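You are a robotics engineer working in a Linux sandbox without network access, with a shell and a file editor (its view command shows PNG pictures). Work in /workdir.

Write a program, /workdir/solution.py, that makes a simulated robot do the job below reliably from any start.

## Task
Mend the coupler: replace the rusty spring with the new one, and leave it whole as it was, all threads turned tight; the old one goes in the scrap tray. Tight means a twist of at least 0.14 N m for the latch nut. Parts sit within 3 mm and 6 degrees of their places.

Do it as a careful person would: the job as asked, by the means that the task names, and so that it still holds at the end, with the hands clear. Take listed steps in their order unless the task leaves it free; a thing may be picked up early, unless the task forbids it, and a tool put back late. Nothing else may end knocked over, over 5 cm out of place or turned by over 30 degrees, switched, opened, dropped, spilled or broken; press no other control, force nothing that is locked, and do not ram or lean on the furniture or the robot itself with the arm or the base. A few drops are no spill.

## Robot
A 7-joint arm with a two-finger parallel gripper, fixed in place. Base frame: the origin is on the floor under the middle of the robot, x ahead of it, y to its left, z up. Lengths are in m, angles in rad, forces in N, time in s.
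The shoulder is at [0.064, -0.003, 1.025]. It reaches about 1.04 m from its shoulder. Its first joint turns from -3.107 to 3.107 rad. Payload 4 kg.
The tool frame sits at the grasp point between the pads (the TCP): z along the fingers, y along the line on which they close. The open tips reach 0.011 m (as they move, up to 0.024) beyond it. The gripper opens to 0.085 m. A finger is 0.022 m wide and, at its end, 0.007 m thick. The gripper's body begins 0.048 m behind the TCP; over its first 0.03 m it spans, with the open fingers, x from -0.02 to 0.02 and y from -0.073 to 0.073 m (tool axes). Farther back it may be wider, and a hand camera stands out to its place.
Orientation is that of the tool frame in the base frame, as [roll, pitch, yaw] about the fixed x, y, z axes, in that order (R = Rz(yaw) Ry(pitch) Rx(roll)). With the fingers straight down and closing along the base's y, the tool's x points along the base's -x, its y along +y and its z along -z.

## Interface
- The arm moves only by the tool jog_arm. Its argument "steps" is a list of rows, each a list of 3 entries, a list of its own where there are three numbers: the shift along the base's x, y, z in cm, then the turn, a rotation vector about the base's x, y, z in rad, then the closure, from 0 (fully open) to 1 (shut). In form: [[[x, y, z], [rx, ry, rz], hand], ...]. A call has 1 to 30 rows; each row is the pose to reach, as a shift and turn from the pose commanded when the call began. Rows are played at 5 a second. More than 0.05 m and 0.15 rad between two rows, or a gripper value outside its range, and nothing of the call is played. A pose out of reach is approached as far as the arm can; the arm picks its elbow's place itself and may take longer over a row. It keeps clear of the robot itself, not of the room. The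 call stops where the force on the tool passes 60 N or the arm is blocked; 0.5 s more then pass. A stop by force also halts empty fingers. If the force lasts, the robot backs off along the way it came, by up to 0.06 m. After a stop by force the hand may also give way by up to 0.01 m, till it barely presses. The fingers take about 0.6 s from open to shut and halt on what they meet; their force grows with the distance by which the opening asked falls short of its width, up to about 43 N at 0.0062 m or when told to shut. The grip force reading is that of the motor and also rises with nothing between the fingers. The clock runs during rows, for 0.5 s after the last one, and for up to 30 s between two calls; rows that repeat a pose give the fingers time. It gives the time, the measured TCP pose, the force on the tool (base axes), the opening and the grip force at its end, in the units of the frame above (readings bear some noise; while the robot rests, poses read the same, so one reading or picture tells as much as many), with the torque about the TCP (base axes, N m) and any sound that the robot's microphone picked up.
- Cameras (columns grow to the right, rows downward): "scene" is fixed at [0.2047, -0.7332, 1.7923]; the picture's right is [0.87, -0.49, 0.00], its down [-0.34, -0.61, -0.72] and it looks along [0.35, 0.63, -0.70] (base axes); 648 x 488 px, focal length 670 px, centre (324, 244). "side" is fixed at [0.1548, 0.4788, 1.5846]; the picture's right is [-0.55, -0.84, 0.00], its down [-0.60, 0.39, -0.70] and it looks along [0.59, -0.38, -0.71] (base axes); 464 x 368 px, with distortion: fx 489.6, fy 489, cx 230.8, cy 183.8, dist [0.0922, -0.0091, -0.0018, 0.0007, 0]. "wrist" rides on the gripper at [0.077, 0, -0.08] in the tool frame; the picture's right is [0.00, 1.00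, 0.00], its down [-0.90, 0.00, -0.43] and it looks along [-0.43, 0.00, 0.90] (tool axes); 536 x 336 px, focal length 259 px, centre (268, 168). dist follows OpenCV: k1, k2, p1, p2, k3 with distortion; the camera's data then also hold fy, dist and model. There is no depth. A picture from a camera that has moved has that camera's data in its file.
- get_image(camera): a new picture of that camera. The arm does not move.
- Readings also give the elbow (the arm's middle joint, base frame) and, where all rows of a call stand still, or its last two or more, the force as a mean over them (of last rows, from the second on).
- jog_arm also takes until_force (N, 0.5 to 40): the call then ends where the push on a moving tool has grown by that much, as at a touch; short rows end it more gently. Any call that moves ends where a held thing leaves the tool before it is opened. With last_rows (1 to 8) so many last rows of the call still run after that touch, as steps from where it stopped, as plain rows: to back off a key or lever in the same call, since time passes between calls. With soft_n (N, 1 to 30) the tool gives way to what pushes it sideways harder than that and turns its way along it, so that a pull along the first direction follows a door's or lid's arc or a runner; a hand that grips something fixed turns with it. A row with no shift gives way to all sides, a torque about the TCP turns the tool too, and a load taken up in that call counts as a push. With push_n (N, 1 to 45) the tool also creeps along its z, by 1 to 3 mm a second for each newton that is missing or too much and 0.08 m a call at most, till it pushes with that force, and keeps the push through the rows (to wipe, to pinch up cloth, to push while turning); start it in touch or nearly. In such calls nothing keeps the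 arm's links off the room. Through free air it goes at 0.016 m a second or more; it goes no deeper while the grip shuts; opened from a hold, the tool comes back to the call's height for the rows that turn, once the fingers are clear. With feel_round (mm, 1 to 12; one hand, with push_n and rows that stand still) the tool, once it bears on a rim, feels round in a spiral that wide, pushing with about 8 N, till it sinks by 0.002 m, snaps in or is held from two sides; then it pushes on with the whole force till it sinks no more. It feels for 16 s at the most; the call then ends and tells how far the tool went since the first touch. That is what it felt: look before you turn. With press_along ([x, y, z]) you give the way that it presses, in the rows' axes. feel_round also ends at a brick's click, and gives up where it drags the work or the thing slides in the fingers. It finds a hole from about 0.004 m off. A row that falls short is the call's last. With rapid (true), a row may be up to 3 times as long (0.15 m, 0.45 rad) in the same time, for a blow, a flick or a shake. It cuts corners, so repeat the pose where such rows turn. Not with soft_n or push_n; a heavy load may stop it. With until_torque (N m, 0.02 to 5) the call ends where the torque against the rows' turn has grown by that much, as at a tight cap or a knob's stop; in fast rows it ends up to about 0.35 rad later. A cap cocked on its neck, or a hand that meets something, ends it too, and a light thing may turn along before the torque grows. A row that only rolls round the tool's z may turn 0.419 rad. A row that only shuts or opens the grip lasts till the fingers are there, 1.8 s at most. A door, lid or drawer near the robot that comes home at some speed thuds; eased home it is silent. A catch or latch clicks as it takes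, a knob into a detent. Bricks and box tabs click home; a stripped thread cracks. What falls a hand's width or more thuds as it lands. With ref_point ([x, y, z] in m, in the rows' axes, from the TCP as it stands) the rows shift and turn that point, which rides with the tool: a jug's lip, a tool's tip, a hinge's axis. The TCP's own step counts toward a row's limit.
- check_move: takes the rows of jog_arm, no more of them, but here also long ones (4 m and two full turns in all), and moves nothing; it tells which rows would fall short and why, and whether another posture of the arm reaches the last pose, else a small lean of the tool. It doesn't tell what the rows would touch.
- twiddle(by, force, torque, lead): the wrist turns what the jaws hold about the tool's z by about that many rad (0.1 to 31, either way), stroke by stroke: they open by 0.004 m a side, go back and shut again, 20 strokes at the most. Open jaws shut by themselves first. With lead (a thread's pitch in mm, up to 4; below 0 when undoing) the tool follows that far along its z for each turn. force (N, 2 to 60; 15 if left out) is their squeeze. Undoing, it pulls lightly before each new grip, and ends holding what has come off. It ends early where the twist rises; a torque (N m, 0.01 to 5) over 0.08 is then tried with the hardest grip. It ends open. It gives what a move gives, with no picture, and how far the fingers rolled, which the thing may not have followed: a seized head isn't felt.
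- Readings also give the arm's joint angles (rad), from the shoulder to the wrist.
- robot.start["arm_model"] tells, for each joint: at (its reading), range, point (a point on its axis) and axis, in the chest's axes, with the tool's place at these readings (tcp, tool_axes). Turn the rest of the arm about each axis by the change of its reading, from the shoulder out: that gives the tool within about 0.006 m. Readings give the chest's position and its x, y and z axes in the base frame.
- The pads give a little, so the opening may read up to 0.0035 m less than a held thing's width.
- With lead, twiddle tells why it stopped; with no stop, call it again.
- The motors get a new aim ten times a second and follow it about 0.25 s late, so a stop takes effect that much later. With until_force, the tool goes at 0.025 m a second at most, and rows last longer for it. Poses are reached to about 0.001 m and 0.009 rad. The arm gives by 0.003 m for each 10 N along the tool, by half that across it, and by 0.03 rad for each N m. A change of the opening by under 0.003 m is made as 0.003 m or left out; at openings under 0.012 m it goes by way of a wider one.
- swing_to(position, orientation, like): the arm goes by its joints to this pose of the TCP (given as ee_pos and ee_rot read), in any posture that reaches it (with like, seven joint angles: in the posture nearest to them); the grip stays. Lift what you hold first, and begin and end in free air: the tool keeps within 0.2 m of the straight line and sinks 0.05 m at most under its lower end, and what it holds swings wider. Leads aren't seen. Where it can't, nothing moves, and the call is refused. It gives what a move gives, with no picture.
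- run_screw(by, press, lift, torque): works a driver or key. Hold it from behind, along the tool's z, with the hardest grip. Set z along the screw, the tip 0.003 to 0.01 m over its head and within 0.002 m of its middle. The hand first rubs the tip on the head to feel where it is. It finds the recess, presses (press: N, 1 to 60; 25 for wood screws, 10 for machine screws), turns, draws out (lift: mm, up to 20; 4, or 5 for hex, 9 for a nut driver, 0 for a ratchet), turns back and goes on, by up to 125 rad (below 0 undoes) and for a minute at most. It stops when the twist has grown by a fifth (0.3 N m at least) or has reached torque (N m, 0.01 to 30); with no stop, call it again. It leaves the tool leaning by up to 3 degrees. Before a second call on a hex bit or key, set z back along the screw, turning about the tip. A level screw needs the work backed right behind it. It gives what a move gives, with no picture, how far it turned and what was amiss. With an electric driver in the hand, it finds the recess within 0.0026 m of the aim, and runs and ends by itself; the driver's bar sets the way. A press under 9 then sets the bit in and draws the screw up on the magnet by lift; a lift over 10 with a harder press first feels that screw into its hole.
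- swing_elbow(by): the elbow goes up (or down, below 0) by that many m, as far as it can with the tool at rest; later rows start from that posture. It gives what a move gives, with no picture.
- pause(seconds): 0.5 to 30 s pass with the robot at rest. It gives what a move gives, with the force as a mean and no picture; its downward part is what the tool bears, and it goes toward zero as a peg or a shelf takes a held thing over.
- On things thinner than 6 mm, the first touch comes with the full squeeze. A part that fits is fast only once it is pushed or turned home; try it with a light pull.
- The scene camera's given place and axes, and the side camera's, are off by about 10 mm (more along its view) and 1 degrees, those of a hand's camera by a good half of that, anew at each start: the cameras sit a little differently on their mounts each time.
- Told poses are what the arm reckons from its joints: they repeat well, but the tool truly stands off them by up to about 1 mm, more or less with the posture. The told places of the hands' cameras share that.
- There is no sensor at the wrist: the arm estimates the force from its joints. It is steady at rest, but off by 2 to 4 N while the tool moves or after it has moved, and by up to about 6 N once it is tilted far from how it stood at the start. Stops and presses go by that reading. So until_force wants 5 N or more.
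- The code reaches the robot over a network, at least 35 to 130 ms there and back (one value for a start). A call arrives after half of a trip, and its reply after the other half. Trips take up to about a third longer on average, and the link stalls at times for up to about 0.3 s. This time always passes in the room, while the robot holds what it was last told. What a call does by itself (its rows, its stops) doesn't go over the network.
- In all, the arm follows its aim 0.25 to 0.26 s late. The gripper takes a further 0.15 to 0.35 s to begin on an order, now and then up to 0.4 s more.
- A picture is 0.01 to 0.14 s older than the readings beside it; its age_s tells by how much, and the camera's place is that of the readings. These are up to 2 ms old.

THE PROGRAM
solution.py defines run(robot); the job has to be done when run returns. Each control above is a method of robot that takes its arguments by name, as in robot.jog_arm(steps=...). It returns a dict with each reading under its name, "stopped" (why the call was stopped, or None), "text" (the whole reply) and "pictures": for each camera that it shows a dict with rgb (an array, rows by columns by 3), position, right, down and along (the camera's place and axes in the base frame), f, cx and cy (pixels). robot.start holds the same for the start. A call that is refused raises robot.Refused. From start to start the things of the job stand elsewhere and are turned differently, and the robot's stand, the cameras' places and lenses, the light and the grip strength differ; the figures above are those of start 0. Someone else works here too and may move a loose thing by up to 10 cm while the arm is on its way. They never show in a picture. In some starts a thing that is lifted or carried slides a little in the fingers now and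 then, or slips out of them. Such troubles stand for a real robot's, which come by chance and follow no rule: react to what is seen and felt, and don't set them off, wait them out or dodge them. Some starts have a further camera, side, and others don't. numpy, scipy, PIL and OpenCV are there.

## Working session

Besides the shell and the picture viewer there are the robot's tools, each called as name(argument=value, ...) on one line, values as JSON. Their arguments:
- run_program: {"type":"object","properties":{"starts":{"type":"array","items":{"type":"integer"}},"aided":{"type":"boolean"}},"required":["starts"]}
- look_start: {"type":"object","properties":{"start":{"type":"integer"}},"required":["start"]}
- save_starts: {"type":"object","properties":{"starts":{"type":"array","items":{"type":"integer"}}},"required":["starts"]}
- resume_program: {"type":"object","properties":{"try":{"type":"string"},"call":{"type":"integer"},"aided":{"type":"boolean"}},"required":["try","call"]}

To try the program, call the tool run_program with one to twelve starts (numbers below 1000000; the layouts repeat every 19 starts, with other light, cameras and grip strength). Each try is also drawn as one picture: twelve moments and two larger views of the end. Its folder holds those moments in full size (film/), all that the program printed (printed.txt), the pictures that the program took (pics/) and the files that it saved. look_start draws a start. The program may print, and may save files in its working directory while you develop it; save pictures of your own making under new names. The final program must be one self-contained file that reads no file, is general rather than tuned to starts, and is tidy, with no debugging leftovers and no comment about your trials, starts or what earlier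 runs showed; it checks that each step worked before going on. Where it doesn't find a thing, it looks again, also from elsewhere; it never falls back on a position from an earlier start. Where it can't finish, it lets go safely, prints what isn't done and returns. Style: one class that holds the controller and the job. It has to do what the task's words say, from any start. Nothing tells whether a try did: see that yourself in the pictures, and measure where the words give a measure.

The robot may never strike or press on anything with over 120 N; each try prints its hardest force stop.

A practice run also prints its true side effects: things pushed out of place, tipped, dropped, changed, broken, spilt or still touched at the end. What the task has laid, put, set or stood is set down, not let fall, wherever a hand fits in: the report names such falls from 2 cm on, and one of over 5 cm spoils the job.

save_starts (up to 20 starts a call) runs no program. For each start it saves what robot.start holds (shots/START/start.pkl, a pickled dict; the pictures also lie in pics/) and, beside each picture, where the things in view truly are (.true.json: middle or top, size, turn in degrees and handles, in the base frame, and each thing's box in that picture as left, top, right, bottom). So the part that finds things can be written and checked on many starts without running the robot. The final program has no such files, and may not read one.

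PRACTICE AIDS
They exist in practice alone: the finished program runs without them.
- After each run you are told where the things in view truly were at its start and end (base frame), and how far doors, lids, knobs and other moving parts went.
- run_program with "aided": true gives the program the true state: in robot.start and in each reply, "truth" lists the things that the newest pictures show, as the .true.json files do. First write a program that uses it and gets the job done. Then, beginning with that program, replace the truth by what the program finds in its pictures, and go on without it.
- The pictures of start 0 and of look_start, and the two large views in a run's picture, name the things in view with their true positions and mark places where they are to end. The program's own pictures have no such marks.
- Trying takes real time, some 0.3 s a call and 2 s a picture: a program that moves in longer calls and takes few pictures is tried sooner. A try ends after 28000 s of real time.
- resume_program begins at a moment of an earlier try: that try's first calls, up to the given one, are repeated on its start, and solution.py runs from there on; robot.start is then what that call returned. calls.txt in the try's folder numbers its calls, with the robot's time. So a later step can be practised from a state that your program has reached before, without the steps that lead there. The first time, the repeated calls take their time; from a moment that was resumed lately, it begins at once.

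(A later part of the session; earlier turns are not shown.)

```bash
cd /workdir && sed -n 1,430p src/c_job.py
```

```text
class CouplerRepair:
    """The arm's controller and the job.

    InterruptedError means that a step went amiss in a way that a fresh attempt at it can mend, as when
    a part leaves the fingers. LookupError means that a thing cannot be found or got at. Each step
    starts from what is known of the parts: `places` has the poses of those at rest, and `doubtful`
    where to look first for those that have to be looked for. A washer in neither rides on the clamp.
    """

    def __init__(self, robot):
        self.robot = robot
        self.troubles = (InterruptedError, LookupError, robot.Refused)
        self.note(robot.start)
        self.aim = self.tool
        self.opening = FULL_OPENING
        first = robot.start["pictures"].get("wrist") or self.picture("wrist")
        self.camera_in_tool = np.linalg.inv(self.tool) @ make_view(first, np.ones(3)).pose
        self.gains = None
        self.mount = np.zeros(6)
        self.bench_z = BENCH_Z
        self.stud = None
        self.chart = None
        self.tray = None
        self.places = {}
        self.doubtful = {}
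        self.misses = []
        self.sought_under_clamp = set()
        self.held = None
        self.hold = None
        self.tilt = 0.0

    # ------------------------------------------------------------ the job
    def run(self):
        steps = [("find the coupler", self.find_coupler),
                 ("take the nut off", self.remove_nut),
                 ("take the clamp and washer off", self.remove_clamp),
                 ("put the rusty spring in the scrap tray", self.scrap_old_spring),
                 ("fit the new spring, the clamp and the washer", self.assemble),
                 ("fit and tighten the nut", self.fasten_nut)]
        for done, (_, step) in enumerate(steps):
            try:
                self.persist(step)
            except self.troubles as trouble:
                self.let_go()
                print(f"Stopped because {trouble}. Not done: " + "; ".join(name for name, _ in steps[done:]) + ".")
                return
        print("The coupler is mended and the rusty spring is in the scrap tray.")

    def persist(self, step, retries=8):
        for _ in range(retries):
            try:
                return step()
            except InterruptedError as trouble:
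                print(f"Trying again, since {trouble}.")
                self.let_go()
        return step()

    def find_coupler(self):
        self.grip(FULL_OPENING)
        self.rise(self.bench_z + 0.36)
        for guess in self.coupler_guesses():
            wide = self.overview(guess, 0.05)
            found = filter(None, (find_stack(wide, at(place, self.seat_z("clamp")), 0.05) for place in coupler_candidates(wide, self.bench_z)[:2]))
            stack = next(found, None)
            if stack:
                break
        else:
            raise LookupError("the coupler was not found")
        near = self.overview(stack.pose[:3, 3], 0.16)
        self.measure_stud(stack.pose)
        for view in (wide, near):
            view.pose = nudge(view.told, self.mount)
            view.hidden = shade(view, finger_solids(view.tool, view.opening))
        self.chart_bench([wide, near])
        self.tray = find_tray(wide, self.bench_z) or find_tray(near, self.bench_z)
        self.places = {part: self.seated(part) for part in ("old spring", "clamp", "washer", "nut")}
        sightings = sorted(self.sight(wide, "new spring") + self.sight(near, "new spring"), key=lambda item: -item[0])
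        if sightings and sightings[0][0] > 0.8:
            self.places["new spring"] = sightings[0][1]
        else:
            self.doubtful["new spring"] = self.stud[:3, 3]

    def coupler_guesses(self):
        """Where the fixed cameras see the coupler, then places all round the arm."""
        for camera in self.robot.start["pictures"]:
            if camera != "wrist":
                picture = self.picture(camera)
                yield from coupler_candidates(make_view(picture, colour_gains(picture)), self.bench_z)[:1]
        for angle in (0.0, 0.7, 1.4, -0.7, -1.4):
            yield SHOULDER + 0.62 * heading(angle)

    def measure_stud(self, stack):
        """Calibrate the hand camera on the latch from two heights, then feel the top of the stud."""
        views, edges = [], []
        for height in (93 * MM, 28 * MM):
            self.move(within_reach(tool_pose(at(stack[:3, 3], self.bench_z + STUD_TOP + height), yaw_of(stack))), settle=True)
            views.append(self.look())
            found = find_stack(views[-1], at(stack[:3, 3], self.seat_z("clamp")), 0.05)
            if not found:
                raise InterruptedError("the latch was not seen from close by")
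            edges.append(found.edges)
            self.mount, stack, misfit = calibrate(views, edges, raised(found.pose, self.seat_z("clamp")), 3 * MM)
        if misfit > 1.0:
            raise InterruptedError("the views of the latch disagree")
        top = stack[:3, 3] - UP * PARTS["clamp"].seat + UP * tip_reach(0)
        self.move(tool_pose(top + UP * 12 * MM, yaw_of(stack)))
        self.grip(0)
        self.move(tool_pose(top + UP * 5 * MM, yaw_of(stack)))
        if not self.feel_down(16 * MM):
            raise InterruptedError("the stud was not felt where it was seen")
        self.bench_z = self.tool[2, 3] - tip_reach(0) - STUD_TOP
        self.move(tool_pose(top + UP * 12 * MM, yaw_of(stack)))
        self.mount, stack, _ = calibrate(views, edges, raised(stack, self.seat_z("clamp")), 0.2 * MM)
        self.stud = upright(at(stack[:3, 3], self.bench_z + STUD_TOP), yaw_of(stack))

    def remove_nut(self):
        self.trace()
        if not self.on_stud("nut"):
            return
        if "come off" not in self.turn_nut(math.pi / 6, 1.3 * MM, "come off", by=-31, lead=-PITCH_MM):
            raise LookupError("the nut did not come off")
        # The free nut is rested on its thread and gripped deeper.
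        self.feel_down(10 * MM)
        self.grip(PARTS["nut"].opening)
        self.move(raised(self.aim, self.seat_z("nut") + 2 * MM + tip_reach(PARTS["nut"].width)))
        self.take_hold("nut", upright(at(self.tool[:3, 3], self.stud[2, 3] + THREAD_START), azimuth_and_lean(self.tool)[0]))
        self.lift_off()
        self.put_aside()

    def remove_clamp(self):
        self.trace()
        if self.on_stud("clamp"):
            self.take_from_stud("clamp")
            self.put_aside()

    def scrap_old_spring(self):
        part = "old spring"
        with contextlib.suppress(LookupError):
            self.gather()
        try:
            self.take(part)
        except LookupError:
            if not self.in_tray(part):
                raise
            return
        self.set_down(self.scrap_place())
        self.locate(part)
        if not self.in_tray(part):
            raise InterruptedError("the rusty spring is not in the scrap tray")

    def assemble(self, parts=("new spring", "clamp", "washer")):
        """Put on the stud those of these parts that do not yet sit right."""
        for part in parts:
            self.gather()
            if not self.fitted(part):
                self.fetch(part)
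                self.put_on_stud()
                self.trace()
                if not self.fitted(part):
                    raise InterruptedError(f"the {part} does not sit right")

    def fasten_nut(self):
        self.assemble(("new spring", "clamp", "washer", "nut"))
        tight = "torque" in self.turn_nut(0.0, 3 * MM, "torque", by=31, lead=PITCH_MM, torque=TIGHT_TORQUE)
        self.doubt("clamp", "washer", "nut")
        self.trace()
        if not (tight and all(self.fitted(part) for part in ("clamp", "washer", "nut")) and self.places["nut"][2, 3] < self.seat_z("nut") + 4 * MM):
            self.remove_nut()
            raise InterruptedError("the latch did not come tight as it should")
        self.move(within_reach(tool_pose(self.stud[:3, 3] + UP * 0.13, yaw_of(self.stud))))

    def turn_nut(self, twist, lift, until, **turning):
        """Turn the nut, stroke by stroke, till the reason for a stop holds the words `until`; returns the last reason."""
        self.grip(PARTS["nut"].opening)
        self.travel(shifted(grip_pose("nut", self.places["nut"], yaw_of(self.stud) + twist), UP * lift))
        self.doubt("nut")
        for _ in range(7):
            stop = self.note(self.robot.twiddle(force=25, **turning))
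            self.aim, self.opening = self.tool, self.reading["gripper_width"]
            if until in stop:
                break
            if self.opening < PARTS["nut"].width + 3 * MM:
                raise InterruptedError("the nut was not between the fingers")
        return stop

    # ------------------------------------------------------------ where the parts are
    def seat_z(self, part):
        return self.bench_z + STUD_TOP + PARTS[part].seat

    def seated(self, part):
        return shifted(self.stud, UP * PARTS[part].seat)

    def on_stud(self, part):
        return part in self.places and apart(self.places[part][:3, 3], self.stud[:3, 3]) < 5 * MM

    def fitted(self, part):
        return self.on_stud(part) and (part != "clamp" or abs(wrap(yaw_of(self.places[part]) - yaw_of(self.stud))) < math.radians(4.5))

    def on_coupler(self, part, pose):
        x, y, _ = carry(np.linalg.inv(self.stud) @ pose, solid(part)).T
        start, end, half, _ = LEDGES[-1]
        return np.any((start < x) & (x < end) & (abs(y) < half))

    def astray(self, part):
        """Whether a part has fallen on the coupler or the clamp, or is the clamp and does not lie flat."""
        pose = self.places.get(part)
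        if pose is None or self.on_stud(part):
            return False
        return self.on_coupler(part, pose) or lowest(part, pose) > self.bench_z + 10 * MM or (part == "clamp" and pose[2, 2] < 0.999)

    def in_tray(self, part):
        if not self.tray or part not in self.places:
            return False
        return np.all(np.abs(carry(np.linalg.inv(self.tray.pose), middle(part, self.places[part]))[:2]) < self.tray.half)

    def doubt(self, *parts):
        for part in parts:
            if part in self.places:
                self.doubtful[part] = middle(part, self.places.pop(part))

    def trace(self):
        """Look for the parts whose place is in doubt: on the stud if they were near it, and then all round."""
        near = [part for part in PARTS if part in self.doubtful and apart(self.doubtful[part], self.stud[:3, 3]) < 40 * MM]
        if near:
            self.travel(within_reach(tool_pose(self.stud[:3, 3] + UP * 40 * MM, yaw_of(self.stud))), settle=True)
            self.grip(60 * MM)
            view = self.look()
        for part in near:
            pose = find_on_stud(view, part, self.seated(part))
            if pose is not None and not (part == "new spring" and self.on_stud("old spring")):
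                self.settle(part, pose)
        for part in PARTS:
            if part in self.doubtful:
                with contextlib.suppress(LookupError):
                    self.locate(part)

    def settle(self, part, pose):
        self.doubtful.pop(part, None)
        self.places[part] = pose

    def gather(self):
        """Bring the parts that are astray out to bare bench top. The clamp is moved where it may hide one or be in its way."""
        for _ in range(8):
            self.trace()
            strays = sorted((part for part in PARTS if part in self.doubtful or self.astray(part)), key=lambda part: part != "clamp")
            if not strays:
                return
            try:
                self.take(strays[0])
            except LookupError:
                if strays[0] in {"clamp", *self.sought_under_clamp} or self.on_stud("nut"):
                    raise
                self.sought_under_clamp.add(strays[0])
                self.take("clamp")
            part = self.held
            self.put_aside()
            self.doubt(part)
        raise LookupError("the fallen parts could not be gathered")

    # ------------------------------------------------------------ handling parts
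    def take(self, part):
        if self.on_stud(part):
            return self.take_from_stud(part)
        for _ in range(5):
            pose = self.locate(part)
            goal = self.plan_grip(part, pose)
            if goal is not None:
                self.grip(min(opening_for(part, pose, goal) + 10 * MM, FULL_OPENING))
                self.travel(self.over(part, pose, goal), direct=True)
                pose = self.look_closely(part, pose)
                if pose is None:
                    continue
                goal = self.plan_grip(part, pose)
            if goal is not None:
                return self.pick(part, pose, goal)
            self.drag(part, pose)
        raise LookupError(f"the {part} could not be got at")

    def fetch(self, part):
        """Take a part so that it can go on the stud, first turning it over or bringing it nearer where need be."""
        for _ in range(8):
            self.take(part)
            if right_way_up(part, self.tool @ self.hold) and self.stud_pose() is not None:
                return
            self.put_aside()
        raise LookupError(f"the {part} could not be stood upright")

    def take_from_stud(self, part):
        pose = self.places[part]
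        self.grip(PARTS[part].opening)
        self.pick(part, pose, grip_pose(part, pose, yaw_of(pose)))
        if part == "clamp" and self.on_stud("washer"):
            del self.places["washer"]
        self.lift_off()

    def lift_off(self):
        self.move(raised(self.aim, self.travel_z()), step=8 * MM)

    def over(self, part, pose, goal):
        """The pose from which the hand sets out for a grip: its fingertips are above the part, and above the stud if that is near."""
        crowded = self.on_stud(part) or (part == "clamp" and self.on_coupler(part, pose))
        return within_reach(drawn_back(goal, max(highest(part, pose), self.stud[2, 3] * crowded) + 38 * MM))

    def pick(self, part, pose, goal):
        """Come down round a part with the fingers open, and shut them."""
        self.opening = opening_for(part, pose, goal)
        self.travel(self.over(part, pose, goal), direct=not self.on_stud(part))
        if self.move(goal, step=5 * MM, until_force=6):
            self.move(goal, step=3 * MM, until_force=8)
        early = self.tool[2, 3] - goal[2, 3]
        if early > max(4 * MM, (highest(part, pose) - lowest(part, pose)) / 3):
            self.miss(part, pose, f"the fingers met something on the way to the {part}")
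        if part == "washer":
            return self.pinch_washer(pose)
        if early > 1.5 * MM:
            self.move(drawn_back(goal, self.tool[2, 3] + 0.5 * MM), settle=True)
        self.take_hold(part, pose)

    def take_hold(self, part, pose):
        """Shut the fingers on a part that rests at this pose."""
        opening = self.opening
        self.grip(0)
        if not LEAST_WIDTH < self.reading["gripper_width"] < opening_for(part, pose, self.tool) - 6 * MM:
            self.grip(opening)
            self.miss(part, pose, f"the fingers missed the {part}")
        self.keep(part, np.linalg.inv(self.tool) @ pose)

    def pinch_washer(self, pose):
        """Take the washer lightly, with the fingertips just clear of what it lies on. A hard grip would squeeze its thin rim out."""
        size = PARTS["washer"]
        self.feel_down(8 * MM, 6)
        self.move(shifted(self.aim, UP * 0.9 * MM), settle=True)
        for squeeze in (0.9 * MM, 1.2 * MM, 1.5 * MM):
            self.grip(size.opening)
            self.grip(size.width - squeeze)
            if self.reading["finger_force"] > 1.3:
                break
        hold = np.linalg.inv(self.tool) @ pose
        self.move(shifted(self.aim, UP * 30 * MM), step=8 * MM)
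        seen = fit_flat(self.look(), "washer", self.tool @ hold)
        if seen is None:
            self.grip(size.opening)
            self.miss("washer", pose, "the washer did not come up with the fingers")
        self.keep("washer", np.linalg.inv(self.tool) @ seen)

    def keep(self, part, hold):
        """Note that a part is held, at this pose in the tool frame but midway between the fingers."""
        self.places.pop(part, None)
        self.doubtful.pop(part, None)
        self.held, self.hold = part, shifted(hold, [0, -middle(part, hold)[1], 0])
        self.tilt = tilt_of(self.tool)

    def miss(self, part, pose, reason):
        self.misses.append(middle(part, pose))
        self.doubt(part)
        raise InterruptedError(reason)

    def drag(self, part, pose):
        """Press the shut fingers on a part that they have no room to take, and draw it into the open."""
        x, y, z = carry(np.linalg.inv(self.stud), middle(part, pose))
        shift = carry(self.stud, [0.09, 0, z] if z > -80 * MM else [x, math.copysign(0.095, y), z]) - middle(part, pose)
        top = at(middle(part, pose), highest(part, pose))
        tools = [tilted(tool_pose(top, azimuth), tilt) @ frame([side * MM, 0, -tip_reach(0)])
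                 for azimuth in yaw_of(self.stud) + np.arange(8) * math.pi / 4 for tilt in (0.0, 0.2, -0.2) for side in (0, 7, -7)]
        gaps = [self.gap(tool, 0.0, shifts=np.linspace(0, shift, 5)).min() if reachable(tool) else -1.0 for tool in tools]
        if max(gaps) < 0 or np.linalg.norm(shift) < 8 * MM:
            raise LookupError(f"the hand has no room to take the {part}")
        tool = tools[np.argmax(np.minimum(gaps, 4 * MM))]
        self.rise()
        self.grip(0)
        self.travel(shifted(tool, UP * 8 * MM))
        if self.feel_down(14 * MM):
            self.move(shifted(self.aim, shift), step=6 * MM, push_n=8)
        self.places[part] = shifted(pose, shift)
        self.rise()
        self.grip(PARTS[part].opening + 10 * MM)

    def grip_azimuths(self, part, pose):
        """Where the camera may point so that the fingers close on the part's flanks."""
        if part == "clamp":
            return [] if self.astray(part) else [yaw_of(pose)]
        if not standing(pose):
            azimuth = math.atan2(pose[1, 2], pose[0, 2])
            return [azimuth, azimuth + math.pi]
        return [bearing(pose[:3, 3]), *(yaw_of(self.stud) + np.arange(24) * math.pi / 12)]

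    def plan_grip(self, part, pose):
        """A grip with room for the hand: one that turns a fallen part, or else one on its flanks, or else any that gets it out."""
        def room(tool):
            return min(self.gap(tool, opening_for(part, pose, tool)), 8 * MM) if reachable(tool, UP * 5 * MM) else -math.inf

        def worth(tool):
            twist = abs(wrap(azimuth_and_lean(tool)[0] - yaw_of(self.stud)))
            side, _, depth = carry(np.linalg.inv(tool) @ pose, solid(part)).mean(0)
            askew = 20 * MM * math.sqrt(abs(1 - np.abs(tool[:3, 1] @ pose[:3, :3]).max())) + 0.3 * depth if part == "clamp" else 0.0
            return room(tool) - 0.4 * abs(side) - askew - MM * (twist / 2 + 2 * (abs(tilt_of(tool)) > 0.01) + 4 * abs(tilt_of(tool)))

        flanks = self.grip_azimuths(part, pose)
        tilts = (0.0, 0.1, -0.1, 0.2, -0.2, 0.3, -0.3, 0.45, -0.45, 0.6, 0.8)
        turning = [tool for tool in turning_grips(part, pose, flanks) if part != "clamp" and self.gap(tool, PARTS[part].opening, part) > 0]
        straight = (grip_pose(part, pose, azimuth, tilt) for azimuth in flanks for tilt in tilts)
        cramped = box_grips(pose) if part == "clamp" else (
            grip_pose(part, pose, azimuth, tilt, side * MM) for azimuth in yaw_of(self.stud) + np.arange(16) * math.pi / 8
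            for tilt in tilts for side in (0, 4, -4, 7, -7))
        for grips, needed in ((turning, 5 * MM), (straight, 3 * MM), (cramped, 0.0)):
            best = max(grips, key=worth, default=None)
            if best is not None and room(best) > needed:
                return best
        return None

    def put_aside(self):
        """Put the held part on bare bench top: turned toward upright if the grip allows, and with room for any further turn."""
        part, hold = self.held, self.hold
        tilt = righting_tilt(part, hold, self.tilt)
        fallen = not right_way_up(part, tilted(tool_pose(np.zeros(3), 0.0), tilt) @ hold)
        options = []
        for azimuth in yaw_of(self.stud) + np.array(sorted(range(-7, 9), key=abs)) * math.pi / 8:
            tool = placing_pose(part, hold, np.zeros(3), azimuth, tilt)
            regrips = turning_grips(part, tool @ hold, (azimuth, azimuth + math.pi)) if fallen else []
            if part == "clamp":
                regrips = [grip_pose(part, tool @ hold, yaw_of(tool @ hold))]
            options.append((tool, regrips))
        self.set_down(self.parking_pose(part, options))

    def set_down(self, goal):
        """Lower the held part till it bears, with the tool near this pose, and let go."""
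        part = self.held
        self.travel(within_reach(shifted(goal, UP * 40 * MM)))
```

```bash
cd /workdir && sed -n 430,843p src/c_job.py
```

```text
        self.travel(within_reach(shifted(goal, UP * 40 * MM)))
        near = within_reach(shifted(goal, UP * (SLIDE + 4 * MM)))
        if self.move(near, step=5 * MM, until_force=6) and self.move(near, step=3 * MM, until_force=8):
            self.chart.room = np.minimum(self.chart.room, apart(self.chart.points, goal[:3, 3]))
            raise InterruptedError(f"something is in the place for the {part}")
        if not self.feel_down(2 * SLIDE + 10 * MM, step=3 * MM):
            raise InterruptedError(f"nothing bore the {part}")
        self.release()

    def release(self):
        part, self.held = self.held, None
        self.places[part] = self.tool @ self.hold
        self.grip(min(self.reading["gripper_width"] + 12 * MM, FULL_OPENING))
        self.rise()

    def stud_pose(self):
        """The tool pose that stands the held part on top of the stud, or None where the grip does not allow that."""
        tool = tilted(tool_pose(np.zeros(3), yaw_of(self.stud)), self.tilt)
        tool = shifted(tool, self.stud[:3, 3] - (tool @ self.hold)[:3, 3])
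        if abs(self.tilt) < 0.04:
            return tool if self.held != "clamp" or np.trace((self.stud.T @ tool @ self.hold)[:3, :3]) > 2.99 else None
        seated = shifted(tool, UP * PARTS[self.held].seat)
        fits = self.held == "new spring" and abs(self.tilt) < 0.32 and reachable(seated) and self.gap(seated, PARTS[self.held].opening) > 2 * MM
        return tool if fits else None

    def put_on_stud(self):
        """Thread the held part over the stud, feeling round where it lands on the top, and lower it to its seat."""
        part = self.held
        goal = self.stud_pose()
        self.travel(raised(goal, self.travel_z()), settle=True)
        doubt = SLIDE
        if part == "nut":
            goal = shifted(goal, UP * self.measure_slide())
            doubt = 0.0
        rings = [radius * MM * heading(yaw_of(self.stud) + angle) for radius in (2.2, 4.2) for angle in np.array([1, 4, 0, 3, 2, 5]) * math.pi / 3]
        for offset in [np.zeros(3)] + rings:
            self.move(shifted(goal, offset + UP * (3 * MM + doubt)))
            if not self.feel_down(9 * MM + 2 * doubt, 8):
                break
            goal, doubt = raised(goal, self.tool[2, 3] + MM), 0.0
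            self.move(shifted(self.aim, UP * 4 * MM))
        else:
            raise InterruptedError(f"the {part} did not go over the stud")
        rest = THREAD_START if part == "nut" else PARTS[part].seat
        for force in (6, 10):
            self.feel_down(self.tool[2, 3] - goal[2, 3] - rest + doubt + 8 * MM, force, 4 * MM)
            if self.tool[2, 3] < goal[2, 3] + rest + 2 * MM:
                break
        if self.tool[2, 3] > goal[2, 3] + rest + SLIDE + 3 * MM:
            raise InterruptedError(f"the {part} stuck on the stud")
        self.release()
        self.places[part] = shifted(self.stud, UP * rest)
        if part != "new spring":
            self.doubt(part)
        if part == "clamp" and "washer" not in self.places:
            self.doubtful.setdefault("washer", self.stud[:3, 3])

    def measure_slide(self):
        """How far the held part has slid toward the fingertips."""
        view = self.look()
        view.hidden[:] = 0
        fits = [fit_outline(view, [(self.held, 0)], view.tool @ shifted(self.hold, UP * slide), [0.5 * MM, 0.5 * MM, 4 * MM, 0.01, 0.03, 0.01])
                for slide in np.linspace(-SLIDE, SLIDE, 5)]
        pose, share, _ = max(fits, key=lambda fit: fit[1])
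        return (np.linalg.inv(view.tool) @ pose)[2, 3] - self.hold[2, 3] if share > 0.5 else 0.0

    def let_go(self):
        """Put down whatever is held, in the open or else right where it is, and take the hand up."""
        for _ in range(3):
            with contextlib.suppress(*self.troubles):
                if self.held:
                    self.put_aside()
        with contextlib.suppress(*self.troubles):
            if self.held:
                part = self.held
                self.feel_down(self.tool[2, 3] - self.bench_z, step=4 * MM)
                self.release()
                self.doubt(part)
            self.grip(min(self.reading["gripper_width"] + 12 * MM, FULL_OPENING))
            self.rise()

    # ------------------------------------------------------------ looking
    def picture(self, camera):
        return self.robot.get_image(camera=camera)["pictures"][camera]

    def look(self):
        picture = self.picture("wrist")
        if self.stud is None:
            self.gains = colour_gains(picture)
        view = make_view(picture, self.gains)
        view.tool, view.opening = self.tool, self.reading["gripper_width"]
        view.told = self.tool @ self.camera_in_tool
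        view.pose = nudge(view.told, self.mount)
        view.hidden = shade(view, finger_solids(view.tool, view.opening))
        return view

    def overview(self, place, back):
        """Look straight down from high up, with the TCP so much nearer to the shoulder than the place."""
        position = at(place - back * heading(bearing(place)), self.bench_z + 0.35)
        self.rise(position[2])
        self.move(within_reach(tool_pose(position, bearing(place), outward_lean(place, 0.44))), settle=True)
        return self.look()

    def sight(self, view, part):
        """Where a view may show the loose part, as pairs of a score and a pose, best first."""
        steel, body = self.cover(view, COUPLER), self.cover(view, COUPLER[1:])
        others = {other: pose for other, pose in self.places.items() if other not in (part, "clamp")}
        if "clamp" in self.places and part != "washer":
            others.setdefault("washer", shifted(self.places["clamp"], UP * PARTS["clamp"].height))
        covered = self.cover(view, COUPLER[-1:]) | shade(view, [carry(pose, solid(other)) for other, pose in others.items()])
        scale = pixels_per_metre(view, on_level(view, view.lens[:2, 2], self.bench_z + 0.02))
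        layers, likely = cues(view, part, steel, scale)
        taken = [middle(other, pose) for other, pose in others.items()] + [self.stud[:3, 3]]
        taken += [place for place in self.misses if np.sum(apart(self.misses, place) < 12 * MM) > 2]
        places = (self.support(view, pixel, body[pixel[1], pixel[0]]) for pixel in peaks(likely * (covered == 0), 6 * MM * scale, 0.05))
        places = itertools.islice((place for place in places if place is not None and apart(taken, place).min() > 12 * MM), 14)
        found = [match(view, layers, part, resting_poses(part, place), 10 * MM) for place in places]
        return sorted(((score, pose) for pose, score in found if apart(taken, middle(part, pose)).min() > 12 * MM), key=lambda item: -item[0])

    def support(self, view, pixel, on_body):
        """The point on the surface under a part that shows at this pixel, or None where none can rest or be told from glints."""
        clamp = self.places.get("clamp")
        if clamp is not None:
            place = on_level(view, pixel, highest("clamp", clamp))
            if np.all(np.abs(carry(np.linalg.inv(clamp), place) - CLAMP_MIDDLE)[:2] < CLAMP_HALF[:2]):
                return place
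        for (start, end, half, level), hidden in zip(LEDGES, (False, False, on_body)):
            place = on_level(view, pixel, self.stud[2, 3] + level + 9 * MM) - 9 * MM * UP
            x, y, _ = carry(np.linalg.inv(self.stud), place)
            if start < x < end and abs(y) < half and not hidden:
                return place if view.pose[2, 3] < self.bench_z + 0.3 or level < -0.1 else None
        place = on_level(view, pixel, self.bench_z + 10 * MM) - 10 * MM * UP
        if on_body or apart(place, self.stud[:3, 3]) > 0.45 or self.charted(self.chart.depth, place[None])[0] > 10 * MM:
            return None
        trays = plan_view(view, np.maximum(tint(view, "blue"), tint(view, "red")), place, 0.04, 4 * MM)[0]
        return place + UP * TRAY_FLOOR * (trays.mean() > 0.3)

    def look_at(self, place):
        """Look at a place from as low as the hand can pass, with the camera nearly over it."""
        tools = (within_reach(tool_pose(at(place - 20 * MM * heading(azimuth), self.travel_z() + lift), azimuth))
                 for lift in np.arange(6) * 0.04 for azimuth in yaw_of(self.stud) + np.array([0, 1, -1, 2]) * math.pi / 2)
        for tool in tools:
            if self.gap(tool, self.opening) > 8 * MM:
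                break
        self.travel(tool, direct=True)
        return self.look()

    def survey(self, expected):
        """Views of a place, then along the coupler, along its sides and from high up."""
        yield self.look_at(expected)
        self.grip(FULL_OPENING)
        for x, y in ((0.06, 0), (-0.05, 0), (-0.16, 0), (-0.03, 0.09), (0.13, 0.09), (0.19, 0), (0.13, -0.09), (-0.03, -0.09)):
            yield self.look_at(carry(self.stud, [x, y, 0]))
        for x in (0.0, -0.2, 0.2):
            yield self.overview(carry(self.stud, [x, 0, 0]), 0.1)

    def locate(self, part):
        """Find a part that is not on the stud."""
        self.doubt(part)
        pose = self.seek_clamp() if part == "clamp" else self.seek(part)
        if pose is None:
            raise LookupError(f"the {part} was not found")
        self.settle(part, pose)
        return pose

    def seek(self, part):
        """A small part's pose, or None. Each sighting is checked from right above: clear ones at once, faint ones after the last view."""
        expected, sure, sightings = self.doubtful[part], PARTS[part].score, []
        for view in itertools.chain(self.survey(expected), [None]):
            sightings = sorted(sightings + (self.sight(view, part) if view else []), key=lambda item: -item[0])
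            while sightings and sightings[0][0] > sure + (0.08 if view else -0.12):
                best, place = sightings[0], middle(part, sightings[0][1])
                sightings = [item for item in sightings if apart(middle(part, item[1]), place) > 15 * MM]
                for score, pose in [best] if apart(place, expected) < 12 * MM else self.sight(self.look_at(place), part):
                    if score > sure and apart(middle(part, pose), place) < 25 * MM:
                        return pose
        return None

    def seek_clamp(self):
        """The clamp's pose, or None. Unless it lies flat on the bench where it is expected, it is looked at from three sides."""
        expected = self.doubtful["clamp"]
        for view in self.survey(expected):
            pose, score = match_clamp(view, at(expected, self.bench_z), 0.07)
            if score > PARTS["clamp"].score and expected[2] < self.bench_z + 20 * MM and not self.on_coupler("clamp", pose):
                pose = self.flat_clamp(view, nose_first([view], pose))
                if pose is not None:
                    return pose
            places = [place for place, _ in brass_patches(view, self.bench_z + 0.04) if apart(place, self.stud[:3, 3]) < 0.3]
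            for place in sorted(places, key=lambda place: apart(place, expected)):
                if self.charted(self.chart.depth, place[None])[0] > 10 * MM:
                    continue
                self.grip(FULL_OPENING)
                views = [self.look_at(carry(upright(place, yaw_of(self.stud)), offset)) for offset in ([0.03, 0.045, 0], [0.03, -0.045, 0], [-0.015, 0, 0])]
                pose = fit_box(views, place)
                if pose is not None:
                    floor = self.support(views[-1], project(views[-1], carry(pose, CLAMP_MIDDLE)), False)
                    low = floor is not None and pose[2, 2] > 0.93 and abs(carry(pose, at(CLAMP_MIDDLE, 0))[2] - floor[2]) < 8 * MM
                    flat = self.flat_clamp(views[-1], upright(at(pose[:3, 3], floor[2]), yaw_of(pose))) if low else None
                    return pose if flat is None else flat
        return None

    def flat_clamp(self, view, guess):
        """The clamp's pose if it lies flat near a guess. Out on the bench, a washer that should ride on it has to be over its hole."""
        pose = fit_flat(view, "clamp", guess)
        if pose is not None and "washer" not in {**self.places, **self.doubtful} and not self.on_coupler("clamp", pose):
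            washer = fit_flat(view, "washer", shifted(pose, UP * PARTS["clamp"].height))
            if washer is None or apart(washer[:3, 3], pose[:3, 3]) > 3.5 * MM:
                self.settle("clamp", pose)
                self.doubtful["washer"] = pose[:3, 3]
                raise InterruptedError("the washer has left its place on the clamp")
        return pose

    def look_closely(self, part, pose):
        """The part's exact pose as seen from just above it, or None where it is no longer there."""
        if part == "clamp":
            return pose if self.astray(part) else fit_flat(self.look(), part, pose)
        view = self.look()
        layers, _ = cues(view, part, self.cover(view, COUPLER), pixels_per_metre(view, pose[:3, 3]))
        place = at(middle(part, pose), lowest(part, pose))
        alike = [other for other in resting_poses(part, place) if other[:3, 2] @ pose[:3, 2] > 0.9]
        seen, score = match(view, layers, part, alike, 8 * MM)
        if score < PARTS[part].score - 0.1 or apart(seen[:3, 3], pose[:3, 3]) > 10 * MM:
            return None
        exact = fit_flat(view, part, seen) if seen[2, 2] > 0.9 else None
        self.places[part] = seen if exact is None else exact
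        return self.places[part]

    def cover(self, view, boxes):
        return shade(view, [carry(self.stud, box_corners(*box.T)) for box in boxes])

    # ------------------------------------------------------------ room
    def chart_bench(self, views):
        """Chart the bare bench top, and how far each place lies within something tall."""
        centre, half, pixel = at(self.stud[:3, 3], self.bench_z), 0.6, 4 * MM
        seen = 0
        for view in views:
            plan, points = plan_view(view, np.dstack([tint(view, name) for name in ("bench", "blue", "red")] + [view.hidden == 0]), centre, half, pixel)
            seen = np.maximum(seen, plan)
        local = carry(np.linalg.inv(self.stud), points)
        coupler = (np.abs(local[..., 0] - 0.02) < 0.16) & (np.abs(local[..., 1]) < 0.075)
        low = opened(seen[..., :3].max(2) > 0.5, 5) | coupler
        nearest_seen = distance_transform_edt(~opened(seen[..., 3] > 0.99, 5), return_indices=True)[1]
        tall = opened(~low, 13)[tuple(nearest_seen)]
        depth = distance_transform_edt(tall) - distance_transform_edt(~tall)
        self.chart = SimpleNamespace(points=points, pixel=pixel, room=distance_transform_edt(seen[..., 0] > 0.5) * pixel, depth=depth * pixel)

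    def charted(self, layer, points):
        cells = np.moveaxis(points - self.chart.points[0, 0], -1, 0)[1::-1] / self.chart.pixel
        return map_coordinates(layer, cells, order=1, mode="nearest")

    def gap(self, tool, opening, wanted=None, shifts=(0.0, 0.0, 0.0)):
        """The hand's least distance from the coupler and from tall things, which are taken to slope like the leaflet.

        Where the `wanted` part is named, low things and the other parts count too. With rows of
        `shifts` there is one distance for each shift of the tool.
        """
        shifts = np.asarray(shifts)[..., None, :]
        wrist = wrist_of(tool) + shifts
        forearm = wrist + np.array([[0.15], [0.3], [0.45]]) * (SHOULDER + 0.25 * UP - wrist) - 0.07 * UP
        points = np.concatenate([carry(tool, hand_points(opening)) + shifts, forearm], -2)
        local = carry(np.linalg.inv(self.stud), points)
        gaps = []
        stacked = [carry(np.linalg.inv(self.stud) @ pose, solid(part)) for part, pose in self.places.items() if self.on_stud(part)]
        for low, high in [*COUPLER, *((corners.min(0), corners.max(0)) for corners in stacked)]:
            if np.any(local[..., 2] < high[2] + (20 * MM if high[2] > -50 * MM else 0)):
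                beyond = np.maximum(low - local, local - high)
                gaps.append(np.linalg.norm(np.maximum(beyond, 0), axis=-1) + np.minimum(beyond.max(-1), 0))
        rise = points[..., 2] - self.bench_z
        gaps.append(np.maximum(0.46 * rise - 0.89 * self.charted(self.chart.depth, points), rise - 0.27))
        if self.tray:
            rim = (np.abs(carry(np.linalg.inv(self.tray.pose), points)[..., :2]) - self.tray.half).max(-1)
            gaps.append(np.maximum(np.abs(rim) - 3 * MM, rise - TRAY_RIM))
        if wanted:
            beside = np.maximum(self.charted(self.chart.room, points) - 4 * MM, rise - 28 * MM)
            gaps.append(np.where(apart(points, tool[:3, 3] + shifts) < 45 * MM, 1.0, beside))
            gaps += [np.linalg.norm(points - middle(part, pose), axis=-1) - PARTS[part].width for part, pose in self.places.items()
                     if part != wanted and not self.on_stud(part)]
        return np.min([gap.min(-1) for gap in gaps], 0)

    def parking_pose(self, part, options):
        """A roomy tool pose on bare bench top near the stud.

        Each option is a tool pose for a part at the origin, and the grips of which one has to have room there later.
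        """
        points, room = self.chart.points.reshape(-1, 3), self.chart.room.ravel()
        for place in [*self.doubtful.values(), *(pose[:3, 3] for pose in self.places.values())]:
            room = np.minimum(room, apart(points, place) - 0.04)
        spare, away = room - PARTS[part].opening / 2 - 12 * MM, apart(points, self.stud[:3, 3])
        free = (spare > 0) & (away < 0.4)
        points, merit = points[free], 0.4 * np.minimum(spare[free], 15 * MM) - 0.04 * away[free]
        merit -= 6 * MM * ~reachable(tool_pose(UP * 0.16, 0.0), points)

        def gaps(tool, tried):
            return np.where(reachable(tool, tried + UP * 5 * MM), self.gap(tool, PARTS[part].opening + 10 * MM, part, tried), -1.0)

        best = (-math.inf, None)
        for tool, regrips in options:
            chosen = np.flatnonzero(reachable(tool, points + UP * 5 * MM) & (self.charted(self.chart.depth, points + at(wrist_of(tool), 0)) < 0.1))
            chosen = chosen[::len(chosen) // 250 + 1]
            if len(chosen):
                gap = np.minimum(gaps(tool, points[chosen]), np.max([gaps(regrip, points[chosen]) for regrip in regrips], 0) if regrips else math.inf)
                worth = np.minimum(gap, 15 * MM) + merit[chosen] - MM * abs(wrap(azimuth_and_lean(tool)[0] - yaw_of(self.stud)))
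                worth[gap < MM] = -math.inf
                best = max(best, (worth.max(), shifted(tool, points[chosen[np.argmax(worth)]])), key=lambda item: item[0])
            if best[0] > 10 * MM:
                break
        if best[1] is None:
            raise LookupError(f"there is no room to put the {part} down")
        return best[1]

    def scrap_place(self):
        """A tool pose that puts the held spring in the scrap tray, which is looked at afresh."""
        last_seen = [self.tray.pose[:3, 3]] if self.tray else []
        views = itertools.chain((self.look_at(place - 40 * MM * heading(yaw_of(self.stud))) for place in last_seen),
                                (self.overview(place, 0.1) for place in last_seen + [carry(self.stud, [x, 0, 0]) for x in (0.25, 0.0, -0.25)]))
        self.tray = next(filter(None, (find_tray(view, self.bench_z) for view in views)), None)
        if not self.tray:
            raise LookupError("the scrap tray was not found")
        options = []
        for x, y, _ in box_corners((-1, 0, 1), (-1, 0, 1), (0,)):
            place = carry(self.tray.pose, [*(self.tray.half - 48 * MM) * (x, y), 0])
            options.append(within_reach(placing_pose(self.held, self.hold, place, yaw_of(self.stud), self.tilt)))
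        return max(options, key=lambda tool: min(self.gap(tool, 35 * MM, self.held), 15 * MM) - 0.05 * np.linalg.norm(tool[:2, 2]) - 0.02 * apart(tool[:3, 3], self.tray.pose[:3, 3]))

    # ------------------------------------------------------------ the arm
    def note(self, reading):
        self.reading = reading
        self.tool = frame(reading["ee_pos"], Rotation.from_euler("xyz", reading["ee_rot"]).as_matrix())
        return reading["stopped"] or ""

    def jog(self, poses, **options):
        """Play these tool poses; returns why the call stopped, if it did."""
        closure = 1 - self.opening / FULL_OPENING
        rows = [[(100 * (pose[:3, 3] - self.aim[:3, 3])).tolist(), turn_between(self.aim, pose).tolist(), closure] for pose in poses]
        stop = self.note(self.robot.jog_arm(steps=rows, **options))
        self.aim = poses[-1]
        if stop or (not options and np.linalg.norm(self.tool[:3, 3] - self.aim[:3, 3]) > 4 * MM):
            self.aim = self.tool
        elif not options:
            self.aim = frame(0.7 * self.aim[:3, 3] + 0.3 * self.tool[:3, 3], turn(0.3 * turn_between(self.aim, self.tool)) @ self.aim[:3, :3])
        if self.held and ("left the tool" in stop or self.reading["gripper_width"] < LEAST_WIDTH):
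            part, self.held = self.held, None
            self.doubtful[part] = middle(part, self.tool @ self.hold)
            raise InterruptedError(f"the {part} slipped out of the fingers")
        return stop

    def path(self, goals, step):
        """Poses on straight lines through these goals, turning the way that the last joint allows."""
        poses, start = [], self.aim
        roll = self.reading["joint angles"][6]
        for goal in goals:
            (azimuth, lean), (azimuth_to, lean_to) = azimuth_and_lean(start), azimuth_and_lean(goal)
            shift, spin = goal[:3, 3] - start[:3, 3], wrap(azimuth_to - azimuth)
            roll -= wrap(bearing(wrist_of(goal)) - bearing(wrist_of(start)))
            if abs(roll + spin) > 2.9 and abs(spin) > 0.3:
                spin = wrap(roll + spin) - roll
            roll += spin
            count = max(1, math.ceil(max(np.linalg.norm(shift) / step, (abs(spin) + np.linalg.norm(lean_to - lean)) / 0.14)))
            poses += [tool_pose(start[:3, 3] + shift * k, azimuth + spin * k, lean + (lean_to - lean) * k) for k in np.arange(1, count + 1) / count]
            poses += [goal] * (goal is not goals[-1])
            start = goal
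        return poses

    def move(self, *goals, step=0.04, settle=False, **options):
        """Go through these poses; returns why it stopped, if it did."""
        poses = self.path(goals, step) + [goals[-1]] * settle
        for first in range(0, len(poses), 22):
            stop = self.jog(poses[first:first + 22], **options)
            if stop and options:
                return stop
            if stop or np.linalg.norm(self.tool[:3, 3] - poses[first:first + 22][-1][:3, 3]) > 15 * MM:
                raise InterruptedError(f"the arm was held up ({stop or 'out of reach'})")
        return ""

    def travel_z(self):
        """The TCP's height at which the fingers and what they hold pass over the stud."""
        hang = np.linalg.norm(carry(self.hold, solid(self.held)) * (0.3, 0, 1), axis=1).max() + SLIDE + 4 * MM if self.held else 0.0
        return self.bench_z + STUD_TOP + max(hang, 40 * MM)

    def rise(self, z=0.0):
        z = max(z, self.travel_z())
        if self.aim[2, 3] < z - 2 * MM:
            self.move(within_reach(raised(self.aim, z)))

    def travel(self, goal, direct=False, settle=False):
        """Go up as far as the hand needs, across and down to a pose; with `direct`, a small change of pose is made at once."""
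        goals = []
        if apart(goal[:3, 3], self.aim[:3, 3]) > (30 * MM if direct else 3 * MM) or np.linalg.norm(turn_between(self.aim, goal)) > 0.2:
            for z in self.travel_z() + np.arange(8) * 0.03:
                ends = [within_reach(raised(end, max(z, end[2, 3]))) for end in (self.aim, goal)]
                across = self.path(ends, 0.03)[len(self.path(ends[:1], 0.03)):]
                if min(self.gap(pose, self.opening) for pose in across) > 6 * MM:
                    break
            goals = [high for high, end in zip(ends, (self.aim, goal)) if high[2, 3] > end[2, 3] + 3 * MM]
        self.move(*goals, goal, settle=settle or direct)

    def feel_down(self, depth, force=5, step=2 * MM):
        """Lower the tool gently; tells whether it met something."""
        goal = shifted(self.aim, -UP * depth)
        if self.move(goal, step=step, until_force=force):
            return True
        borne = self.tool[2, 3] > goal[2, 3] + 2 * MM
        if borne:
            self.jog([raised(goal, self.tool[2, 3])])
        return borne

    def grip(self, opening):
        if opening != self.opening:
            self.opening = opening
            self.jog([self.aim])


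def run(robot):
    CouplerRepair(robot).run()
```

```bash
cd /workdir && sed -n 22,232p src/b_vision.py
```

```text
    local = (np.asarray(points) - pose[:3, 3]) @ pose[:3, :3]
    return (local / np.maximum(local[..., 2:], 1e-3) @ view.lens.T)[..., :2]


def on_level(view, pixels, z):
    """Where the rays through these pixels meet a level plane."""
    pixels = np.asarray(pixels, float)
    rays = np.concatenate([pixels, np.ones_like(pixels[..., :1])], -1) @ np.linalg.inv(view.lens).T @ view.pose[:3, :3].T
    return view.pose[:3, 3] + rays * ((z - view.pose[2, 3]) / np.minimum(rays[..., 2:], -1e-3))


def shade(view, solids):
    """Mask of the pixels that these convex solids (arrays of corners) cover."""
    mask = np.zeros(view.hidden.shape, np.uint8)
    for corners in solids:
        cv2.fillConvexPoly(mask, cv2.convexHull(np.clip(project(view, corners), -2000, 2000).round().astype(np.int32)), 1)
    return mask


def plan_view(view, image, centre, half, pixel):
    """Resample an image onto the level square round `centre`; rows run along y, columns along x."""
    steps = np.arange(-round(half / pixel), round(half / pixel) + 1) * pixel
    xs, ys = np.meshgrid(steps, steps)
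    points = centre + np.stack([xs, ys, np.zeros_like(xs)], -1)
    pixels = project(view, points).astype(np.float32)
    return cv2.remap(image.astype(np.float32), pixels, None, cv2.INTER_LINEAR), points


def opened(mask, size):
    """A mask without its parts that are narrower than `size` pixels."""
    return cv2.morphologyEx(mask.astype(np.uint8), cv2.MORPH_OPEN, cv2.getStructuringElement(cv2.MORPH_ELLIPSE, (size, size))) > 0


def closed(image):
    return cv2.morphologyEx(image, cv2.MORPH_CLOSE, np.ones((3, 3)))


def tint(view, name):
    """How strongly each pixel shows a colour, from 0 to 1, whatever its brightness."""
    r, g, b = cv2.split(view.rgb)
    level = g + 8
    if name == "brass":
        value = ((2 * g - r - b) / level - 0.08) / 0.12 * (r > 0.92 * g)
    elif name == "dark brass":
        value = ((g - b) / level - 0.27) / 0.2 * (g > 0.58 * r) * (r > 0.92 * g)
    elif name == "blue":
        value = ((b - r) / (b + r + 16) - 0.08) / 0.1
    elif name == "red":
        value = ((r + b - 2 * g) / level - 0.25) / 0.2 * (r > 1.3 * b) * (g - b < 0.17 * (r - b))
    elif name == "rust":
        value = ((r - g) / level - 0.32) / 0.14 * (g - b > 0.17 * (r - b))
    elif name == "grey":
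        value = (0.26 - np.hypot(r - g, b - g) / level) / 0.12
    else:
        value = (0.2 - np.hypot(r - 1.25 * g, b - 0.745 * g) / level) / 0.1 * (g > 45) * (g < 175)
    return np.clip(value, 0, 1) * (view.hidden == 0)


def contrast(view, part):
    """An image, linear in colour, that is higher on the part than round it."""
    r, g, b = cv2.split(view.rgb)
    if part == "clamp":
        return np.maximum(2 * g - r - b, 0)
    if part == "nut":
        return np.maximum(b - r, 0)
    if part == "new spring":
        return closed(-np.abs(b - r))
    if part == "old spring":
        return closed(40 * tint(view, "rust"))
    return -np.abs(b - r)


# ---------------------------------------------------------------- outlines
def round_wall(radius, low, high, count=36):
    """Samples of a wall as rows of x, y, outward x, outward y, lower z, upper z."""
    out = circle(1.0, 0.0, count)[:, :2]
    return np.hstack([out * radius, out, np.tile([low, high], (count, 1))])


def clamp_wall():
    rows = [[17.6, y, 1, 0, 0, 12] for y in np.linspace(-16, 16, 13)]
    for side in (-1, 1):
        rows += [[x, side * 18.8, 0, side, 0, 12] for x in np.linspace(-33, 15, 15)]
    rows += [[-54 + 24.7 * math.cos(a), 24.7 * math.sin(a), -math.cos(a), -math.sin(a), 0, 12] for a in np.linspace(-0.6, 0.6, 11)]
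    return np.array(rows) * [MM, MM, 1, 1, MM, MM]


# Of the nut, its blue collar is tracked.
WALL = {"clamp": clamp_wall(), "washer": round_wall(14.5 * MM, 0, 3 * MM), "nut": round_wall(7.95 * MM, 10.8 * MM, 14 * MM),
        "new spring": round_wall(8.85 * MM, 0.7 * MM, 33.3 * MM), "old spring": round_wall(8.85 * MM, 0.7 * MM, 33.3 * MM)}
# What shows of the assembled latch, by height over the clamp's underside, and what hides parts of it.
STACK = [("clamp", 0.0), ("washer", 12 * MM), ("nut", 15 * MM)]
STACK_SOLIDS = [cylinder(12 * MM, 15 * MM, 27 * MM), cylinder(9.5 * MM, 27 * MM, 30 * MM), cylinder(6 * MM, 20 * MM, 34 * MM)]


def outline(view, part, pose):
    """Points on the part's silhouette in its own frame, and the outline's direction at each."""
    eye = carry(np.linalg.inv(pose), view.pose[:3, 3])
    wall = WALL[part]
    facing = np.sum((eye[:2] - wall[:, :2]) * wall[:, 2:4], 1) > 0
    points = np.column_stack([wall[:, :2], np.where(facing, wall[:, 4], wall[:, 5])])
    along = np.column_stack([-wall[:, 3], wall[:, 2], np.zeros(len(wall))])
    for k in np.flatnonzero(facing != np.roll(facing, 1)) if "spring" in part else ():
        points = np.vstack([points, [[*wall[k, :2], z] for z in np.linspace(*wall[k, 4:], 10)]])
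        along = np.vstack([along, np.tile(-UP if facing[k] else UP, (10, 1))])
    if part != "clamp":
        return points, along
    # The clamp's sides mirror what is round them, so only the tail's lower edge can be trusted, over the bright channel.
    usable = ~facing | ((wall[:, 2] > 0.99) & (pose[2, 3] > BENCH_Z + STUD_TOP / 2))
    return points[usable], along[usable]


def find_edges(view, image, pose, points, along, reach, blind):
    """For outline points, the nearest place across the outline where the image falls off."""
    pixels = project(view, carry(pose, points))
    tangent = project(view, carry(pose, points + 0.1 * MM * along)) - pixels
    normal = np.column_stack([-tangent[:, 1], tangent[:, 0]]) / np.linalg.norm(tangent, axis=1)[:, None]
    offsets = np.arange(-reach - 1.5, reach + 1.51, 0.5)
    probes = (pixels[:, None] + normal[:, None] * offsets[:, None]).transpose(2, 0, 1)[::-1]
    profile = map_coordinates(image, probes, order=1, mode="nearest")
    fall = profile[:, :-4] - profile[:, 4:]
    offsets = offsets[2:-2]
    best = 1 + np.argmax((fall * np.exp(-0.5 * (offsets / (reach + 1)) ** 2))[:, 1:-1], 1)
    before, peak, after = (fall[np.arange(len(best)), best + k] for k in (-1, 0, 1))
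    offset = offsets[best] + 0.5 * np.clip((after - before) / (2 * np.maximum(2 * peak - before - after, 1e-3)), -1, 1)
    seen = map_coordinates(blind, probes[:, :, len(offsets) // 2 + 2], order=0, cval=1) == 0
    good = seen & (peak > 7)
    return SimpleNamespace(points=points[good], pixels=(pixels + normal * offset[:, None])[good], normals=normal[good], visible=int(seen.sum()))


def edge_errors(view, edges, pose, camera=None):
    return np.sum((project(view, carry(pose, edges.points), camera) - edges.pixels) * edges.normals, 1)


def fit_outline(view, parts, pose, spread, solids=(), reaches=(6, 3, 2)):
    """Fit a rigid stack, given as (part, height over the stack's frame) pairs, to the edges in a view.

    `spread` is how far each of the pose's six numbers may be off. `solids` are corner arrays in the
    stack's frame that hide all parts but the nut. Returns the pose, the share of the outline that was
    found, and the edges.
    """
    images = {part: contrast(view, part) for part, _ in parts}
    spread = np.asarray(spread, float)
    step = np.zeros(6)
    for reach in reaches:
        now = nudge(pose, step * spread)
        covered = view.hidden | shade(view, [carry(now, corners) for corners in solids])
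        found = []
        for part, lift in parts:
            points, along = outline(view, part, now @ frame(UP * lift))
            found.append(find_edges(view, images[part], now, points + UP * lift, along, reach, view.hidden if part == "nut" else covered))
        edges = SimpleNamespace(**{key: np.vstack([getattr(one, key) for one in found]) for key in ("points", "pixels", "normals")})
        step = least_squares(lambda x: np.append(edge_errors(view, edges, nudge(pose, x * spread)), 0.7 * x), step,
                             loss="soft_l1", f_scale=0.5, max_nfev=12).x
    pose = nudge(pose, step * spread)
    close = np.abs(edge_errors(view, edges, pose)) < max(1.0, 0.8 * MM * pixels_per_metre(view, pose[:3, 3]))
    return pose, close.sum() / max(sum(one.visible for one in found), 12), edges


# ---------------------------------------------------------------- finding things
def blobs(mask, points, smallest, largest):
    """Middles and masks of the patches of a plan view whose area lies in a range."""
    cell = (points[0, 1, 0] - points[0, 0, 0]) ** 2
    count, labels, stats, _ = cv2.connectedComponentsWithStats(mask.astype(np.uint8))
    return [(points[labels == k].mean(0), labels == k) for k in range(1, count) if smallest < stats[k, cv2.CC_STAT_AREA] * cell < largest]


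def coupler_candidates(view, bench_z):
    """Brass patches of the clamp's size that lie amid steel, with bench top farther round; best first."""
    centre = np.array([0.2, 0.0, bench_z + STUD_TOP + PARTS["washer"].seat])
    brass, points = plan_view(view, tint(view, "brass"), centre, 0.9, 3 * MM)
    grey, bench = (plan_view(view, tint(view, name), centre, 0.9, 3 * MM)[0] for name in ("grey", "bench"))
    ranked = []
    for place, patch in blobs(closed(brass) > 0.5, points, 400e-6, 4500e-6):
        away = np.linalg.norm(points - place, axis=2)
        area = brass[patch].sum() * (3 * MM) ** 2
        ranked.append((min(area / 1200e-6, 1) * grey[(away > 0.03) & (away < 0.05)].mean() * bench[(away > 0.09) & (away < 0.14)].mean(), place))
    return [place for score, place in sorted(ranked, key=lambda item: -item[0]) if score > 0.02]


def match_clamp(view, centre, half):
    """The upright clamp's likeliest pose in a square, and a score up to 1."""
    pixel = 1.5 * MM
    brass, points = plan_view(view, tint(view, "brass"), centre + UP * PARTS["clamp"].height, half, pixel)
    xs, ys = np.meshgrid(*[np.arange(-34, 35) * pixel / MM] * 2)
    best = (-1.0, None)
    for yaw in np.arange(48) * math.pi / 24:
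        x, y = xs * math.cos(yaw) + ys * math.sin(yaw), ys * math.cos(yaw) - xs * math.sin(yaw)
        body = (x < 18) & (x > -37) & (abs(y) < 19) & (np.hypot(x + 54, y) > 24.7)
        face = body & (np.hypot(x, y) > 15)
        rim = (~body & (x < 28) & (x > -45) & (abs(y) < 27)) | (np.hypot(x, y) < 13)
        score = cv2.filter2D(brass, -1, (face / face.sum() - rim / rim.sum()).astype(np.float32), borderType=cv2.BORDER_CONSTANT)
        peak = np.unravel_index(np.argmax(score), score.shape)
        if score[peak] > best[0]:
            best = (float(score[peak]), upright(at(points[peak], centre[2]), yaw))
    return best[1], best[0]


def find_stack(view, guess, half):
    """The assembled latch's pose and edges in a square round a guess of the clamp's place, or None."""
    matches = [match_clamp(view, guess + UP * lift * MM, half) for lift in (0, -8, 8, -16, 16)]
    fits = [fit_outline(view, STACK, pose, [5 * MM, 5 * MM, 5 * MM, 0.02, 0.02, 0.15], STACK_SOLIDS) for pose, score in matches if score > 0.45]
    pose, share, edges = max(fits, key=lambda fit: fit[1], default=(None, 0.0, None))
    return SimpleNamespace(pose=pose, edges=edges) if share > 0.6 else None


def nose_first(views, pose):
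    """The clamp's pose, or that turned end for end: whichever puts its hole and its hollow nose where less brass shows."""
    hollows = box_corners((-35, -33, -2, 2), (-3, 3), (6,)) * MM
    return min((pose, pose @ upright(2 * at(CLAMP_MIDDLE, 0), math.pi)), key=lambda one: sum(
        map_coordinates(tint(view, "brass"), project(view, carry(one, hollows)).T[::-1], order=1).sum() for view in views))
```

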